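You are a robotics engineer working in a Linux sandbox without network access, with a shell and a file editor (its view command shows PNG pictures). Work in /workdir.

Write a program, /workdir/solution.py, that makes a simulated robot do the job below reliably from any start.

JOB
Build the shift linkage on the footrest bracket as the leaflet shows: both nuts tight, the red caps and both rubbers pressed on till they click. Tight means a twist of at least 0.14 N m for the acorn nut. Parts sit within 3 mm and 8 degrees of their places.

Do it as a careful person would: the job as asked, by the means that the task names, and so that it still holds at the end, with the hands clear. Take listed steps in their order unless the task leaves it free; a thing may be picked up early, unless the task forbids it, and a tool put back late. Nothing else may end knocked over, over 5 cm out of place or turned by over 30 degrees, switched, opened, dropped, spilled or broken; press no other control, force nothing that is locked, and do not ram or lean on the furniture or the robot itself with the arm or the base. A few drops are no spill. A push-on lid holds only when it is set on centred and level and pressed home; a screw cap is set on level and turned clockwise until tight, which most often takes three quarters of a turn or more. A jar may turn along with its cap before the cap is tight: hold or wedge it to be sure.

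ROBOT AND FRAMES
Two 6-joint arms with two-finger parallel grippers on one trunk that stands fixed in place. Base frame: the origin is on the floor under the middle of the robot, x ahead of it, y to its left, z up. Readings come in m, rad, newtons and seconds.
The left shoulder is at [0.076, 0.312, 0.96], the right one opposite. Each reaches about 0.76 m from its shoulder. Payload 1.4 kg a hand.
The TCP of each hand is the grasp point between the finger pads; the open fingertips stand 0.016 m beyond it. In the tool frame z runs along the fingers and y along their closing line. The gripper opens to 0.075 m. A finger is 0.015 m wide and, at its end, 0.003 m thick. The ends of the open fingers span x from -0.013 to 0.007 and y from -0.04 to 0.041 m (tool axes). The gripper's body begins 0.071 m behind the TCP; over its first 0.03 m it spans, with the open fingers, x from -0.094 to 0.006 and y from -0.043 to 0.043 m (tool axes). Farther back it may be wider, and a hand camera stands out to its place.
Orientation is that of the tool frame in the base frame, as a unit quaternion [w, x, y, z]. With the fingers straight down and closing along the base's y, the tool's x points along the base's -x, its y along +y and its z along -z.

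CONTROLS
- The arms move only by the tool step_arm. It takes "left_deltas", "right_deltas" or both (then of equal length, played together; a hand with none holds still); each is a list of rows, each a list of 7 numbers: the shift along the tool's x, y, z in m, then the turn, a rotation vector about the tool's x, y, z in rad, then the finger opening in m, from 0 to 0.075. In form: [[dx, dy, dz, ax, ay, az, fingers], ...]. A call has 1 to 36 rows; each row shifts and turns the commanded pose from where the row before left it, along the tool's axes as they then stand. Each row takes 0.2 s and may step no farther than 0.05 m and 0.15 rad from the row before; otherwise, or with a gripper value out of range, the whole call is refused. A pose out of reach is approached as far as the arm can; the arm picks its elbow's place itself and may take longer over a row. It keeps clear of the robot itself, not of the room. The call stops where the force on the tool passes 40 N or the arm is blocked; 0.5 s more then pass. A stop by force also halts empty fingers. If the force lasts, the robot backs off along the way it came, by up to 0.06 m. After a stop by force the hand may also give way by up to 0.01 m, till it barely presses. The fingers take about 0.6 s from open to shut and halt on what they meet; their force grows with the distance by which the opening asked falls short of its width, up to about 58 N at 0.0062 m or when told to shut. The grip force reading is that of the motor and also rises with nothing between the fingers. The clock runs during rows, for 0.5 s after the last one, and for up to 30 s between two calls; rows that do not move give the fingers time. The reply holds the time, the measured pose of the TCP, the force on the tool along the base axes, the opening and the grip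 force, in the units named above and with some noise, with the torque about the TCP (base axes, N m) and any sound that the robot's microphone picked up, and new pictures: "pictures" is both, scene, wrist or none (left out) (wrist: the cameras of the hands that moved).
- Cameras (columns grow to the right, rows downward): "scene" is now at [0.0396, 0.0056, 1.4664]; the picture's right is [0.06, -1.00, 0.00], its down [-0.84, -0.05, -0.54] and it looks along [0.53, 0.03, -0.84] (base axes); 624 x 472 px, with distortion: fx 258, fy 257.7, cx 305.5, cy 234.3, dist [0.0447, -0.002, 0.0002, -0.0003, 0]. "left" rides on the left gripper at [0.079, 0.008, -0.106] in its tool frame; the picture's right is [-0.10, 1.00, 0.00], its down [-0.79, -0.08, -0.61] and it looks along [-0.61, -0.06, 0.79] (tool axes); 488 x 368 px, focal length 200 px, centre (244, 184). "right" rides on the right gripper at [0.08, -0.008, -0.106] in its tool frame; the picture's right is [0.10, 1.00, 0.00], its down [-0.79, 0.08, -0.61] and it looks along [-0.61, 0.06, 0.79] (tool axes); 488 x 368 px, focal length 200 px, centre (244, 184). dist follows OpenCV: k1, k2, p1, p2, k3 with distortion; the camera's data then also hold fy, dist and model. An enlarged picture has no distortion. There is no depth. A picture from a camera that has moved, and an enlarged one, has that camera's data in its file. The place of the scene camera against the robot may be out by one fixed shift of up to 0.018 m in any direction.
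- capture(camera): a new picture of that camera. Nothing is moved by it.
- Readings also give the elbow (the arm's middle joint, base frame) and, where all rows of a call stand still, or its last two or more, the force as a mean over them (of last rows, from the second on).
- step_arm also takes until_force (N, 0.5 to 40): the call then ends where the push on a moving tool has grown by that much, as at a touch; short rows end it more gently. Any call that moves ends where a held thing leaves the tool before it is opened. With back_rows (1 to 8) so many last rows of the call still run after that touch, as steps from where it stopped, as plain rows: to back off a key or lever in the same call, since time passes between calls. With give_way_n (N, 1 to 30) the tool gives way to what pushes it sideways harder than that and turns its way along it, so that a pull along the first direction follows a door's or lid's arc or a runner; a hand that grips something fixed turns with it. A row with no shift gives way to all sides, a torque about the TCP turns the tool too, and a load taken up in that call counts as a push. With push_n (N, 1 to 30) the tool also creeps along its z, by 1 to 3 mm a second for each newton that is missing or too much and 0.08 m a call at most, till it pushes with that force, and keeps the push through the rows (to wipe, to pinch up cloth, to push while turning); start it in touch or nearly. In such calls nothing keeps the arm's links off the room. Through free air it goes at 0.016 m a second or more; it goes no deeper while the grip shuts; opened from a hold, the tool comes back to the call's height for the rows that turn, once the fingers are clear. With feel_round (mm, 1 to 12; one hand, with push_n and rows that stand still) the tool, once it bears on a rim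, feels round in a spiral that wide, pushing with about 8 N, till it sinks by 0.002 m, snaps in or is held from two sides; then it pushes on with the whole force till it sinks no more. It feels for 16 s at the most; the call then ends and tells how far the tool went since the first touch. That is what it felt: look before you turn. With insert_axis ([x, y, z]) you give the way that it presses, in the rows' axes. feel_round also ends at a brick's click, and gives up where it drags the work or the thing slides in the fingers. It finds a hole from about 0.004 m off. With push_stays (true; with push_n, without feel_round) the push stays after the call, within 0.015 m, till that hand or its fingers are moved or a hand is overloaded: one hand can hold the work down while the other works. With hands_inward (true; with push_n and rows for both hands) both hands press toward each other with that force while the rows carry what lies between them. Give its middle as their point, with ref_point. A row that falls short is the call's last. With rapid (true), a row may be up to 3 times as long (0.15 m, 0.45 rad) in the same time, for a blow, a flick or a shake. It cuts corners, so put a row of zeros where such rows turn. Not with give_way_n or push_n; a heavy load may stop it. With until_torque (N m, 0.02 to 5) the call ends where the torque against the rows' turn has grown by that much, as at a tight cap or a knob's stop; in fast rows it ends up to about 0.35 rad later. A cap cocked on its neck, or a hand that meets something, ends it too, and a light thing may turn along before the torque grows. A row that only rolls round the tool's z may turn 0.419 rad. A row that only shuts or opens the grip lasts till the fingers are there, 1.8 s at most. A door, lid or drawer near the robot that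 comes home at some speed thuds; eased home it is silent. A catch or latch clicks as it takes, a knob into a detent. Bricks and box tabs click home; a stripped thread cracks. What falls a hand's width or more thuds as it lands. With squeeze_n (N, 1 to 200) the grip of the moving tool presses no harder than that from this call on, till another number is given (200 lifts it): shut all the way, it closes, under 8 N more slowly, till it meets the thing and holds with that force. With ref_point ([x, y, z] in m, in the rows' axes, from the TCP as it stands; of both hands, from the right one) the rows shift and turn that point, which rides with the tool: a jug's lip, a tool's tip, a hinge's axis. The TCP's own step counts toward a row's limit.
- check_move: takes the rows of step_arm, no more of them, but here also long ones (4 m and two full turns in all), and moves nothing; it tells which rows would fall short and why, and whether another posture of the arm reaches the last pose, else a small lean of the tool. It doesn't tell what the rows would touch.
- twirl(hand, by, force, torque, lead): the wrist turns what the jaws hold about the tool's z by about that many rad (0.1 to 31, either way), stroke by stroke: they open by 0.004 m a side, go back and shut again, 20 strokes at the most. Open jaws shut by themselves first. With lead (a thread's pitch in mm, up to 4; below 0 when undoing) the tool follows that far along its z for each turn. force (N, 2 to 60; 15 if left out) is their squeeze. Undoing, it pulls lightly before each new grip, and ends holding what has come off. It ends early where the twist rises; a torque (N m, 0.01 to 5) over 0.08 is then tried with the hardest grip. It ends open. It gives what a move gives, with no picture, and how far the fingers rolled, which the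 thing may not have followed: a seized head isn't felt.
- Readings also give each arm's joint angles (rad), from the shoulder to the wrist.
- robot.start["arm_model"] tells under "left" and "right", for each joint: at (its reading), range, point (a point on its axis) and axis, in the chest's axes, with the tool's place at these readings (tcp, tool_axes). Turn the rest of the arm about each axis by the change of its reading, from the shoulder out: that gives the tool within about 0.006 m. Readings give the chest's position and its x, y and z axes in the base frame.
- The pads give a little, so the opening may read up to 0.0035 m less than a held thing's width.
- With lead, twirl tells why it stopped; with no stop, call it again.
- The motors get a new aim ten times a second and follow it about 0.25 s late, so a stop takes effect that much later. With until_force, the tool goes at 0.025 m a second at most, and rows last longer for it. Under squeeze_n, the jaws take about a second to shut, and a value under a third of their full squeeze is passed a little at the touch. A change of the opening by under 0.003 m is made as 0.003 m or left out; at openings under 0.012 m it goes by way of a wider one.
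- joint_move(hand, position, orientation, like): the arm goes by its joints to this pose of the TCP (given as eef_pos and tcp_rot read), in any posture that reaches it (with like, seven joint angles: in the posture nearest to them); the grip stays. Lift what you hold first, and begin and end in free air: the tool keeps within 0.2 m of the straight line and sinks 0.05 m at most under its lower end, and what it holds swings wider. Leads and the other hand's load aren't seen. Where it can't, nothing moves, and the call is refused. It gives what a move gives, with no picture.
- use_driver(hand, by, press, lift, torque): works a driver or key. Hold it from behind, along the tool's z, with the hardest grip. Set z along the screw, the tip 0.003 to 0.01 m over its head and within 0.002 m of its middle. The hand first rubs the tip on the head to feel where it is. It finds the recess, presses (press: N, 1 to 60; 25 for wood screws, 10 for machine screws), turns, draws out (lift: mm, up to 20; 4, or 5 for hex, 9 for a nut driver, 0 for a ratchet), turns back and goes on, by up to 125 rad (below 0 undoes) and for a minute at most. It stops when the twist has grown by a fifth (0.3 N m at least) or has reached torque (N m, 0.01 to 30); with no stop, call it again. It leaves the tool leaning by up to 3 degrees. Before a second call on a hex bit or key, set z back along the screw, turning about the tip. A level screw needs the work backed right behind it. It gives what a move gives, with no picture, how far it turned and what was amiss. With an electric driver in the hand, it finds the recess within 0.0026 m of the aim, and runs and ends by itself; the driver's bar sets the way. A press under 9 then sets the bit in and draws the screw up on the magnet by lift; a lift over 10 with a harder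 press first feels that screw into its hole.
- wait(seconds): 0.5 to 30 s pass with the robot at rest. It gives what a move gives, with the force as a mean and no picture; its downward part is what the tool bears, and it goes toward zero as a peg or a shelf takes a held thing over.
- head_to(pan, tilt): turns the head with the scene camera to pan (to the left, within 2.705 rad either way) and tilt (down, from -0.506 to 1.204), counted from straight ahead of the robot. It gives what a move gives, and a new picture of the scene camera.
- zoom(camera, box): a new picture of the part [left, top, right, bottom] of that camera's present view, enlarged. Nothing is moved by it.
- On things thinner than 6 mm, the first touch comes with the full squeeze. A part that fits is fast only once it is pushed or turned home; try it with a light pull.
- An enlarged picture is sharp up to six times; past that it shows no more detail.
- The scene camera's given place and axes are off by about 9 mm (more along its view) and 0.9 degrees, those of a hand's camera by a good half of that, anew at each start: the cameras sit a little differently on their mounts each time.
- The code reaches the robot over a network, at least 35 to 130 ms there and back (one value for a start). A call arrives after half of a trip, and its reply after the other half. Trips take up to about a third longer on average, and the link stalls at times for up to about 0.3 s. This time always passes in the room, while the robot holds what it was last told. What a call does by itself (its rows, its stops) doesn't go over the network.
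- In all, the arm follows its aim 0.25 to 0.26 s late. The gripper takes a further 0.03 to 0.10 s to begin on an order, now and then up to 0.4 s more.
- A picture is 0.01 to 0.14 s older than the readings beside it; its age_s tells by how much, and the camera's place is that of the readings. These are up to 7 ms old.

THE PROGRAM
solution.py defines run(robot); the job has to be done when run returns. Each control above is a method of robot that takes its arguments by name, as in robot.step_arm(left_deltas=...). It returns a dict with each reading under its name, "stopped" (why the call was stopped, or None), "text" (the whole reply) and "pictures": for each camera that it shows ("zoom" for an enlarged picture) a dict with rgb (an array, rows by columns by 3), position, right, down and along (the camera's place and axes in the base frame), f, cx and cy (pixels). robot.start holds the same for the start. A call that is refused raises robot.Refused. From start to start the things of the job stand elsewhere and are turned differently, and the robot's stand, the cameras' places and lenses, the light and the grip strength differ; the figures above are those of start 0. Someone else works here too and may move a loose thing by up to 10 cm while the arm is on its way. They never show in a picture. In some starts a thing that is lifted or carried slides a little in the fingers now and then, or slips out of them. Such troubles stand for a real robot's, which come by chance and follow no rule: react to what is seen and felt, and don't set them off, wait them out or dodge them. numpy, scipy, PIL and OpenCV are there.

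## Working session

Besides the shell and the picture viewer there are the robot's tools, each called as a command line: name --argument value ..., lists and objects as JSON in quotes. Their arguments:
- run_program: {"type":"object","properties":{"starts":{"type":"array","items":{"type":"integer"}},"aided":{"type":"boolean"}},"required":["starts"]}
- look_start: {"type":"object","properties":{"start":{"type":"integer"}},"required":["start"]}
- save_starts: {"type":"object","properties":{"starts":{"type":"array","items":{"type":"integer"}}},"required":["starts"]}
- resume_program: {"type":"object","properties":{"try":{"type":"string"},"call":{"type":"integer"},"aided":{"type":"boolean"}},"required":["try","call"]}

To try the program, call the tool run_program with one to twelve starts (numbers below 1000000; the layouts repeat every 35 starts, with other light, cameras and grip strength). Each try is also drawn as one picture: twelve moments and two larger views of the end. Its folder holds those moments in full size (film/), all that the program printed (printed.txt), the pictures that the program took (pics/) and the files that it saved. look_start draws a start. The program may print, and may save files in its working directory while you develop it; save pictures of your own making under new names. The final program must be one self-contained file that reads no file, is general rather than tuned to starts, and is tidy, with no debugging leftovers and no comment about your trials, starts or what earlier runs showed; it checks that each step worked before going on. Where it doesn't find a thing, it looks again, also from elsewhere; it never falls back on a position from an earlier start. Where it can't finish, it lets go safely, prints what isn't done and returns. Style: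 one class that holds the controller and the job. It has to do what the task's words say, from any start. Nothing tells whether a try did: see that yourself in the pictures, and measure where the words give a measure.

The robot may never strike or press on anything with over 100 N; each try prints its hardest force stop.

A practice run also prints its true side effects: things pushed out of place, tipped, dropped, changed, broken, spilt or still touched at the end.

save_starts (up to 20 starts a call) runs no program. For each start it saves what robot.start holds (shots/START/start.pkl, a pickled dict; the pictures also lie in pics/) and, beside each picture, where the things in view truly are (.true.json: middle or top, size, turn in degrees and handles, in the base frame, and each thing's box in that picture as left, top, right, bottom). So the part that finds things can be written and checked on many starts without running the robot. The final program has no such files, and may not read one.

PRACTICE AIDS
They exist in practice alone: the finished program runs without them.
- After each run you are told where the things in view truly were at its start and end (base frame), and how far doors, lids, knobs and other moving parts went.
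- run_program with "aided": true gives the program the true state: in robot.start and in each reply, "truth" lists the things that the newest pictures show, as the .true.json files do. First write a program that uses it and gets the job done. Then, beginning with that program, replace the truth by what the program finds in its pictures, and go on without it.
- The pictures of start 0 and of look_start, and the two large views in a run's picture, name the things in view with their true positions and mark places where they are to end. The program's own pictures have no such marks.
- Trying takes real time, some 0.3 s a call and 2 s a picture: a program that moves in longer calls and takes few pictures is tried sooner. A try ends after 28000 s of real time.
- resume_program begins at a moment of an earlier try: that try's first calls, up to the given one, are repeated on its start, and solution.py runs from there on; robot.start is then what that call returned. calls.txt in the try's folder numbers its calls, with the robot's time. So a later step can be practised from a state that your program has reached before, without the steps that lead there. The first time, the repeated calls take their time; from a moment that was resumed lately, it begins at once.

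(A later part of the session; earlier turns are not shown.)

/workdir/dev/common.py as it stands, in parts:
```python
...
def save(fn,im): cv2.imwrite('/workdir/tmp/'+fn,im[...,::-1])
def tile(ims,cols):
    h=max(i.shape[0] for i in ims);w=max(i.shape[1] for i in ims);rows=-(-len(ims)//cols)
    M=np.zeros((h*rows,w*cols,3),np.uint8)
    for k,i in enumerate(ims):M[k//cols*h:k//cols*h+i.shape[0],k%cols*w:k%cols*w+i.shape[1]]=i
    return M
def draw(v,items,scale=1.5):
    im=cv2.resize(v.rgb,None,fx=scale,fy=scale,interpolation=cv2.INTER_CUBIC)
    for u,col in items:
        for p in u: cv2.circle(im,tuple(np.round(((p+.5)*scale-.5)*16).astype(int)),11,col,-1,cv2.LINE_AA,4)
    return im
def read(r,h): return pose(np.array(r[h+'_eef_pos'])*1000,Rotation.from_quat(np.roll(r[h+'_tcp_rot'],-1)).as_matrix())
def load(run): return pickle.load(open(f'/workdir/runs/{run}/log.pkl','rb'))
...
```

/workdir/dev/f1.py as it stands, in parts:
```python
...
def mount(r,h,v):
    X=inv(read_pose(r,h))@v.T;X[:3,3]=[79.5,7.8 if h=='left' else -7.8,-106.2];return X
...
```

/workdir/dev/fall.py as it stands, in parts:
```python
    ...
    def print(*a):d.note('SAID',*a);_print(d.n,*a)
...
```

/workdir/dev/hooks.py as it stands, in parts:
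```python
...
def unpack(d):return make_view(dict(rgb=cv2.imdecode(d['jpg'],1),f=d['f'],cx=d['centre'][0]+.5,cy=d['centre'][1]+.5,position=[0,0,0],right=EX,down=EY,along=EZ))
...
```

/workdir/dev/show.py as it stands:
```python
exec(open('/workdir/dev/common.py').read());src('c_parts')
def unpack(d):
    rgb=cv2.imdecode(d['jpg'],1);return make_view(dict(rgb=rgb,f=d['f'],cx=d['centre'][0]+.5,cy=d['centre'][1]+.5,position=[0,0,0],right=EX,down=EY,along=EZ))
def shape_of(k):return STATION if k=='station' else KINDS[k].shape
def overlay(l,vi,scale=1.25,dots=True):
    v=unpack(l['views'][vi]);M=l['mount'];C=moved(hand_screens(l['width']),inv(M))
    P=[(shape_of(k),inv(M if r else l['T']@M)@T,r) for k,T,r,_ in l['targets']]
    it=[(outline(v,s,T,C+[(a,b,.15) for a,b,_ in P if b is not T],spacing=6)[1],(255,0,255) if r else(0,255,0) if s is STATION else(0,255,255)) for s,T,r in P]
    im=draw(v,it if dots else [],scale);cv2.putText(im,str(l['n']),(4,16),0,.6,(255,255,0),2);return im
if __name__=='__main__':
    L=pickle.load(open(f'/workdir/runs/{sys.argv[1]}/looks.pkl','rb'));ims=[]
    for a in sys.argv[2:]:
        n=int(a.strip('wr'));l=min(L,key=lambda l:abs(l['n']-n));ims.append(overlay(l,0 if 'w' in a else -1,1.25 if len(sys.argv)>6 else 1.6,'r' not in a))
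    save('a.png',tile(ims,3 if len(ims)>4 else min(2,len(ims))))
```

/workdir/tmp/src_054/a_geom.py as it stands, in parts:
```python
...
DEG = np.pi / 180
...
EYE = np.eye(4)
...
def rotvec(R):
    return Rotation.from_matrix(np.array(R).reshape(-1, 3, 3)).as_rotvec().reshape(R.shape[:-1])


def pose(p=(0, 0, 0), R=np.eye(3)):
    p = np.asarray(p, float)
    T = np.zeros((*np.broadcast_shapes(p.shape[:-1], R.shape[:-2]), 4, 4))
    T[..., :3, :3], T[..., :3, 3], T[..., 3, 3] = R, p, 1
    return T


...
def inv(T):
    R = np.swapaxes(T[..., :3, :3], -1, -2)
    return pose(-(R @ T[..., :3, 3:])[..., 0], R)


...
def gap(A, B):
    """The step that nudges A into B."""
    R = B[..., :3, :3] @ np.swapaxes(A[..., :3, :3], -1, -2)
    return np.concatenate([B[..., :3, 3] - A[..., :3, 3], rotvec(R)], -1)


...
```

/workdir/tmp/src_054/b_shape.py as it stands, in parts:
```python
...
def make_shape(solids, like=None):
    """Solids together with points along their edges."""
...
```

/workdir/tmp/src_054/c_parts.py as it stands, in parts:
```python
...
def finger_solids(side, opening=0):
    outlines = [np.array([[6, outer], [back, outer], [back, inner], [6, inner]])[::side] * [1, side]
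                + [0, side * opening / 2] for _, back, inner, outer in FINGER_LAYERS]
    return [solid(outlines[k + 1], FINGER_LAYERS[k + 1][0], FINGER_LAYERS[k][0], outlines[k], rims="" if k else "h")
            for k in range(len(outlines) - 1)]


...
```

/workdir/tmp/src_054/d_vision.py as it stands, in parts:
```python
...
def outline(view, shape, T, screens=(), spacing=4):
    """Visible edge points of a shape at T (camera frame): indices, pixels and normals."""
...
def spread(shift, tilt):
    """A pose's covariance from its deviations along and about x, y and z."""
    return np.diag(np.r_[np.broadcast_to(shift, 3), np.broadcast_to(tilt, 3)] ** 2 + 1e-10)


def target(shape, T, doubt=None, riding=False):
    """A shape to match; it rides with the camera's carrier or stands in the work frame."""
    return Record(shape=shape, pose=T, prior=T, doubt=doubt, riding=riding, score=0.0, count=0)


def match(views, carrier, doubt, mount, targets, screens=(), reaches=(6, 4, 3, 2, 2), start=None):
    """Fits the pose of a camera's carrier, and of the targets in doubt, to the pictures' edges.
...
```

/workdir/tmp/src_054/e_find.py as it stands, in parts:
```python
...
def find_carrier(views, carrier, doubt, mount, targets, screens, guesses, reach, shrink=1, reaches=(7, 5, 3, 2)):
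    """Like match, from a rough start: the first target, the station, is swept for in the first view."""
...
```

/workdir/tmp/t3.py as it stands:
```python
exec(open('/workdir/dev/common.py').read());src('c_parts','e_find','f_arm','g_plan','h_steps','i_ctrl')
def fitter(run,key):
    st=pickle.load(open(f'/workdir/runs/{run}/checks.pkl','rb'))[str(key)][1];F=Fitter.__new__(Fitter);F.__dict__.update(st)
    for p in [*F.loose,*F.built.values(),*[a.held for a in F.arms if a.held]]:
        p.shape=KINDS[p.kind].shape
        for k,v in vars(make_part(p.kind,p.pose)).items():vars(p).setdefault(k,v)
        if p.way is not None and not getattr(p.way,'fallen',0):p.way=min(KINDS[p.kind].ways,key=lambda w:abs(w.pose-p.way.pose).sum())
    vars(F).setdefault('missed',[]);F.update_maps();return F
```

```bash
cd /workdir; grep "SURVEY" runs/054_start26/log.txt | sed -n 4,6p | cut -c1-200; grep CHECKP runs/054_start26/log.txt | sed -n 6,11p | tr '\n' ' '; OMP_NUM_THREADS=1 python3 tmp/why.py "054_start26:washer:shift arm" | cut -c1-260; cat > tmp/q27.py <<'E'
__name__='x';exec(open('/workdir/dev/ff.py').read());exec(open('/workdir/tmp/t3.py').read().split('\n',1)[1])
import glob
for f in sorted(glob.glob('/workdir/runs/05[34]_*/checks.pkl')):
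    st=pickle.load(open(f,'rb'))['bushing'][1];print(f.split('/')[-2],*[(a.mount[:3,3].round(1),(rotvec(a.mount[:3,:3])/DEG).round(1)) for a in st['arms']])
E
python3 tmp/q27.py | sed 's/array//g'; python3 dev/show.py 054_start25 100w 100 103w 103
```

```text
 205 SURVEY rod 0.87 was 0.94 cap 1.84 cap 1.80 peg 1.56 t0.49 arm 0.85(441mm) toe 1.49 t0.41 nut 1.49 nut 1.42 lever -0.9
 273 SURVEY rod 0.90 cap 1.85 cap 1.81 peg 1.57 t0.52 arm 0.84(441mm) toe 1.50 t0.40 nut 1.49 nut 1.43 lever -0.3
 281 SURVEY rod 0.88 cap 1.84 cap 1.80 peg 1.57 t0.53 toe 1.51 t0.46 nut 1.47 nut 1.44 arm 0.95(220mm) lever -0.4
 196 CHECKPOINT washer  197 CHECKPOINT survey197  264 CHECKPOINT shift arm  265 CHECKPOINT survey265  273 CHECKPOINT survey273  318 CHECKPOINT survey318 054_start26:washer:shift arm [('rod', 121, -11, 20, 0), ('was', -75, 256, 15, 0), ('cap', 112, 311, 8, 0), ('cap', 165, -347, 4, 0), ('peg', -69, -306, 17, -4), ('arm', 263, 85, 9, 88), ('toe', 112, -224, 11, 0), ('nut', -104, -375, 8, 32), ('nut', -15, 191, 1
  left of 142 ik 18 reach 12 free 0 inf
    lean 45 tip 9.6 z [ 0.43 -0.56 -0.71] x [-0.43  0.56 -0.71] q3 1.12 worst -52.0 [-5.  2. 16.] [285. 113.  13.] cost inf
    lean 45 tip 5.6 z [ 0.43 -0.56 -0.71] x [-0.43  0.56 -0.71] q3 1.12 worst -56.0 [-5.  2. 16.] [285. 113.   9.] cost inf
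    lean 38 tip 8.7 z [ 0.38 -0.49 -0.79] x [-0.48  0.62 -0.62] q3 0.96 worst -57.3 [-5.  2. 16.] [286. 112.  12.] cost inf
    lean 45 tip 9.6 z [ 0.48  0.52 -0.71] x [-0.48 -0.52 -0.71] q3 1.16 worst -58.0 [-5. -2. 16.] [285.  95.  13.] cost inf
    place ok 79 of 142 0.0
  right of 142 ik 0 reach 0 free 0 inf
    place ok 66 of 142 0.0
053_start39 (([  75.7,   14.5, -103.2]), ([-29.1, -31.5,  91.9])) (([  75.8,   -5.4, -102.8]), ([-30.7, -28.2,  81. ]))
053_start41 (([  81.9,    8.7, -110.2]), ([-28.4, -31.4,  91.6])) (([  78.2,   -8.8, -102.1]), ([-30.1, -27.7,  81.2]))
053_start47 (([  79.7,    3.6, -107.1]), ([-28.7, -31.5,  91.9])) (([  77. ,   -9.4, -105.5]), ([-30.5, -28. ,  81.3]))
053_start48 (([  82.6,    8.3, -105.9]), ([-28.6, -31.6,  91.7])) (([  81.5,   -5.4, -108.1]), ([-30.8, -27.7,  81.2]))
053_start49 (([  82.3,   11.4, -105.8]), ([-28.5, -32.1,  92. ])) (([  81.4,   -9.2, -107.9]), ([-31.1, -27.9,  81.6]))
053_start50 (([ 75.2,   5.5, -99.9]), ([-28. , -31.1,  91.9])) (([  80.2,   -8.4, -108.1]), ([-30.9, -27.7,  81.8]))
053_start51 (([ 80.1,   9.8, -99.8]), ([-28.5, -31.6,  91.7])) (([  87.5,   -4.5, -114.5]), ([-30.4, -27.9,  81.5]))
053_start52 (([  81.8,   11.6, -116.5]), ([-28.5, -31.7,  91.7])) (([  73.4,   -3.1, -104.7]), ([-31.3, -27.9,  81. ]))
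053_start54 (([  80.1,    4.7, -105.8]), ([-29. , -31.4,  91.7])) (([  82.1,  -12.1, -109.6]), ([-30.3, -27.3,  81.1]))
053_start81 (([  77.8,    8.1, -103.4]), ([-28.5, -30.6,  91.6])) (([  87.7,   -9.2, -111.8]), ([-30.8, -27.7,  81.1]))
054_start20 (([  75.4,    7.9, -103.3]), ([-28.4, -31.6,  91.9])) (([  79.7,   -4.4, -107. ]), ([-30.8, -27.8,  81. ]))
054_start21 (([ 78.5,  10.1, -99.9]), ([-28. , -31.2,  91.6])) (([  75.6,   -3.2, -101. ]), ([-30.8, -27.7,  80.5]))
054_start22 (([  87.4,    8.8, -114.9]), ([-27.9, -31.5,  91.9])) (([  76.8,   -9.2, -105.5]), ([-30.6, -27.7,  81.7]))
054_start23 (([  81.1,    9.7, -101.9]), ([-28.2, -30.8,  92.2])) (([  75.1,   -8.4, -102.5]), ([-30.4, -27.6,  81. ]))
054_start24 (([  75.6,    6.8, -105.8]), ([-28.8, -31.7,  91.7])) (([  86. ,   -8.9, -106.3]), ([-30.2, -27.9,  81.3]))
054_start25 (([  75.1,    3.2, -104.9]), ([-28.6, -31.3,  91.4])) (([  83.1,  -10. , -110.3]), ([-30.3, -27.6,  81.3]))
054_start26 (([  77.1,   10.7, -107. ]), ([-29. , -31.6,  91.2])) (([  82.9,   -4.1, -107. ]), ([-30.2, -27.6,  81.6]))
054_start27 (([  78.7,    7. , -103.1]), ([-27.8, -31.4,  91.6])) (([  79.5,  -10.2, -102.9]), ([-30. , -27.4,  81.1]))
054_start28 (([  74. ,    4.1, -100.5]), ([-28.1, -30.7,  91.1])) (([  83.4,  -11.6, -117.3]), ([-30.5, -27.8,  81.3]))
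054_start29 (([  80.9,   14.9, -101.6]), ([-28.5, -32. ,  91.3])) (([  78.8,   -5.3, -105. ]), ([-30.6, -27.7,  81.2]))
```

View /workdir/tmp/a.png

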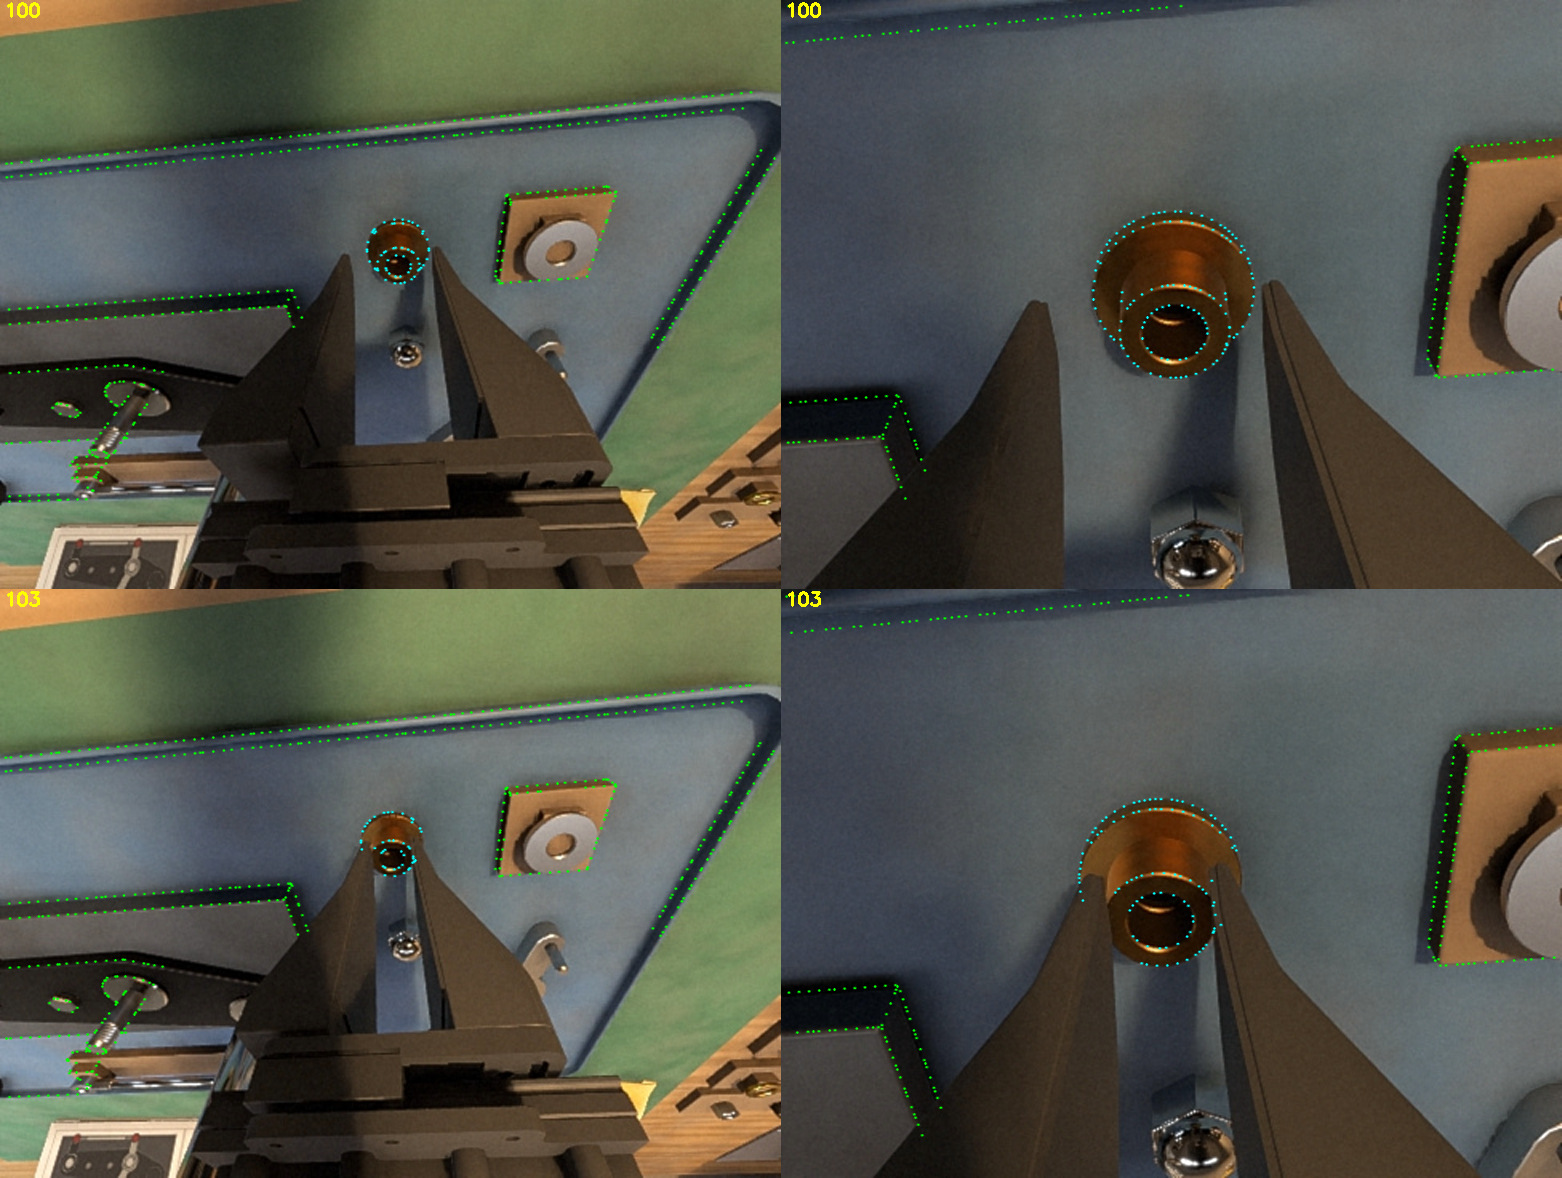

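```bash
cd /workdir; cat > tmp/q28.py <<'E'
__name__='x';exec(open('/workdir/dev/ff.py').read());exec(open('/workdir/tmp/t3.py').read().split('\n',1)[1])
L={l['n']:l for l in pickle.load(open('/workdir/runs/054_start25/looks.pkl','rb'))};ims=[]
for n,vi in((25,0),(100,1),(103,1),(58,1)):
    l=L[n];v=unpack(l['views'][vi]);sh=make_shape(finger_solids(1,l['width'])+finger_solids(-1,l['width']));M=l['mount']
    f=target(sh,EYE);match([v],M,spread(.01,.0001),EYE,[f],(),(2,));s0=f.score
    guesses=[inv(M@pose([0,0,d])) for d in(-12,-8,-4,0,4,8,12)];N,_=find_carrier([v],M,spread(6,.006),EYE,[f],(),guesses,.11*v.f)
    print(n,l['width'],round(s0,2),round(f.score,2),M[:3,3].round(1),N[:3,3].round(1),(gap(M,N)[3:]/DEG).round(1))
    ims.append(draw(v,[(outline(v,sh,inv(M),(),spacing=5)[1],(255,0,255)),(outline(v,sh,inv(N),(),spacing=5)[1],(0,255,0))],1.6))
save('a.png',tile(ims,2))
E
OMP_NUM_THREADS=1 python3 tmp/q28.py; grep -n "SURVEY" runs/054_start26/log.txt | head -3 | cut -c1-200; sed -n 1,58p src/d_vision.py
```

```text
25 75.1 0.55 0.83 [  75.1    3.2 -104.9] [ 69.1   6.3 -95.7] [0.1 0.4 0.3]
100 32.9 0.14 0.83 [  75.1    3.2 -104.9] [ 69.2   6.2 -95.5] [0.  0.2 0.3]
103 16.400000000000002 0.09 0.76 [  75.1    3.2 -104.9] [ 70.3   6.2 -96.6] [ 0.1 -0.   0.2]
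58 32.9 0.05 0.83 [  75.1    3.2 -104.9] [ 69.3   6.  -95.6] [0.  0.2 0.1]
5:  20 SURVEY rod 0.88 was 1.01 cap 1.80 cap 1.80 bus 1.77 lev 1.46 peg 1.57 t0.25 arm 0.87(441mm) toe 1.51 t0.24 nut 1.52 nut 1.42
31:  53 SURVEY rod 0.86 was 0.99 cap 1.82 cap 1.80 bus 1.78 lev 1.47 peg 1.56 t0.39 arm 0.83(441mm) toe 1.51 t0.32 nut 1.49 nut 1.42
80: 117 SURVEY rod 0.87 was 0.96 cap 1.84 cap 1.80 lev 1.48 peg 1.56 t0.45 arm 0.84(441mm) toe 1.49 t0.39 nut 1.46 nut 1.43
# ---------------------------------------------------------------- matching shapes to pictures

def make_view(picture):
    axes = np.transpose([picture[name] for name in ("right", "down", "along")])
    rgb = np.asarray(picture["rgb"])
    return Record(rgb=rgb, f=picture["f"], centre=np.array([picture["cx"], picture["cy"]]) - 0.5,
                  size=np.array(rgb.shape[1::-1]), maps={},
                  pose=pose(np.array(picture["position"]) * 1000, Rotation.from_matrix(axes).as_matrix()),
                  tones=cv2.GaussianBlur(np.sqrt(rgb.astype(np.float32) + 8) * 16, (0, 0), 0.8))


def project(view, points):
    return points[..., :2] / np.maximum(points[..., 2:], 1e-3) * view.f + view.centre


def in_frame(view, pixels, margin=3):
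    return ((pixels > margin) & (pixels < view.size - 1 - margin)).all(-1)


def moved(screens, T):
    return [(shape, T @ place, slack) for shape, place, slack in screens]


def outline(view, shape, T, screens=(), spacing=4):
    """Visible edge points of a shape at T (camera frame): indices, pixels and normals."""
    eye = inv(T)[:3, 3]
    front, front2 = (((eye - shape.points) * n).sum(1) > 0 for n in shape.normals)
    index = np.flatnonzero(np.where(shape.smooth, front != front2, front | front2))
    points = apply(T, shape.points[index])
    pixels = project(view, points)
    normals = unit(project(view, points + 0.1 * shape.along[index] @ T[:3, :3].T) - pixels)[:, ::-1] * [1, -1]
    cells = np.c_[pixels // spacing, np.arctan2(*normals.T) % np.pi // 0.8] @ [1e6, 1e2, 1]
    keep = np.flatnonzero(in_frame(view, pixels) & (points[:, 2] > 10))
    keep = keep[~hidden(shape, eye, shape.points[index[keep]])]
    keep = keep[np.unique(cells[keep], return_index=True)[1]]
    for screen, place, slack in screens:
        back = inv(place)
        keep = keep[~hidden(screen, back[:3, 3], apply(back, points[keep]), slack)]
    return index[keep], pixels[keep], normals[keep]


def find_edges(view, pixels, normals, reach):
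    """Distance along each normal to the likeliest edge, and that edge's weight."""
    steps = np.arange(-reach - 1, reach + 1.01, 0.5)
    profile = 0
    for side in (-1.5, 0, 1.5):
        spots = (pixels + side * normals[:, ::-1] * [1, -1])[:, None] + steps[:, None] * normals[:, None]
        profile = profile + cv2.remap(view.tones, spots.astype(np.float32), None, cv2.INTER_LINEAR,
                                      borderMode=cv2.BORDER_REPLICATE)
    slope = np.linalg.norm(profile[:, 2:] - profile[:, :-2], axis=2) / 3
    a, b, c, steps = slope[:, :-2], slope[:, 1:-1], slope[:, 2:], steps[2:-2]
    merit = np.where((b >= a) & (b > c), np.sqrt(b) * np.exp(-0.5 * (steps / (0.6 * reach)) ** 2), 0)
    best = np.arange(len(pixels)), merit.argmax(1)
    weight = np.where(merit[best] > 0, np.clip((b[best] - 2.5) / 10, 0, 1), 0)
    shift = steps[best[1]] + 0.25 * (a - c)[best] / np.minimum((a - 2 * b + c)[best], -1e-6)
    return np.where(weight > 0, shift, 0), weight
```

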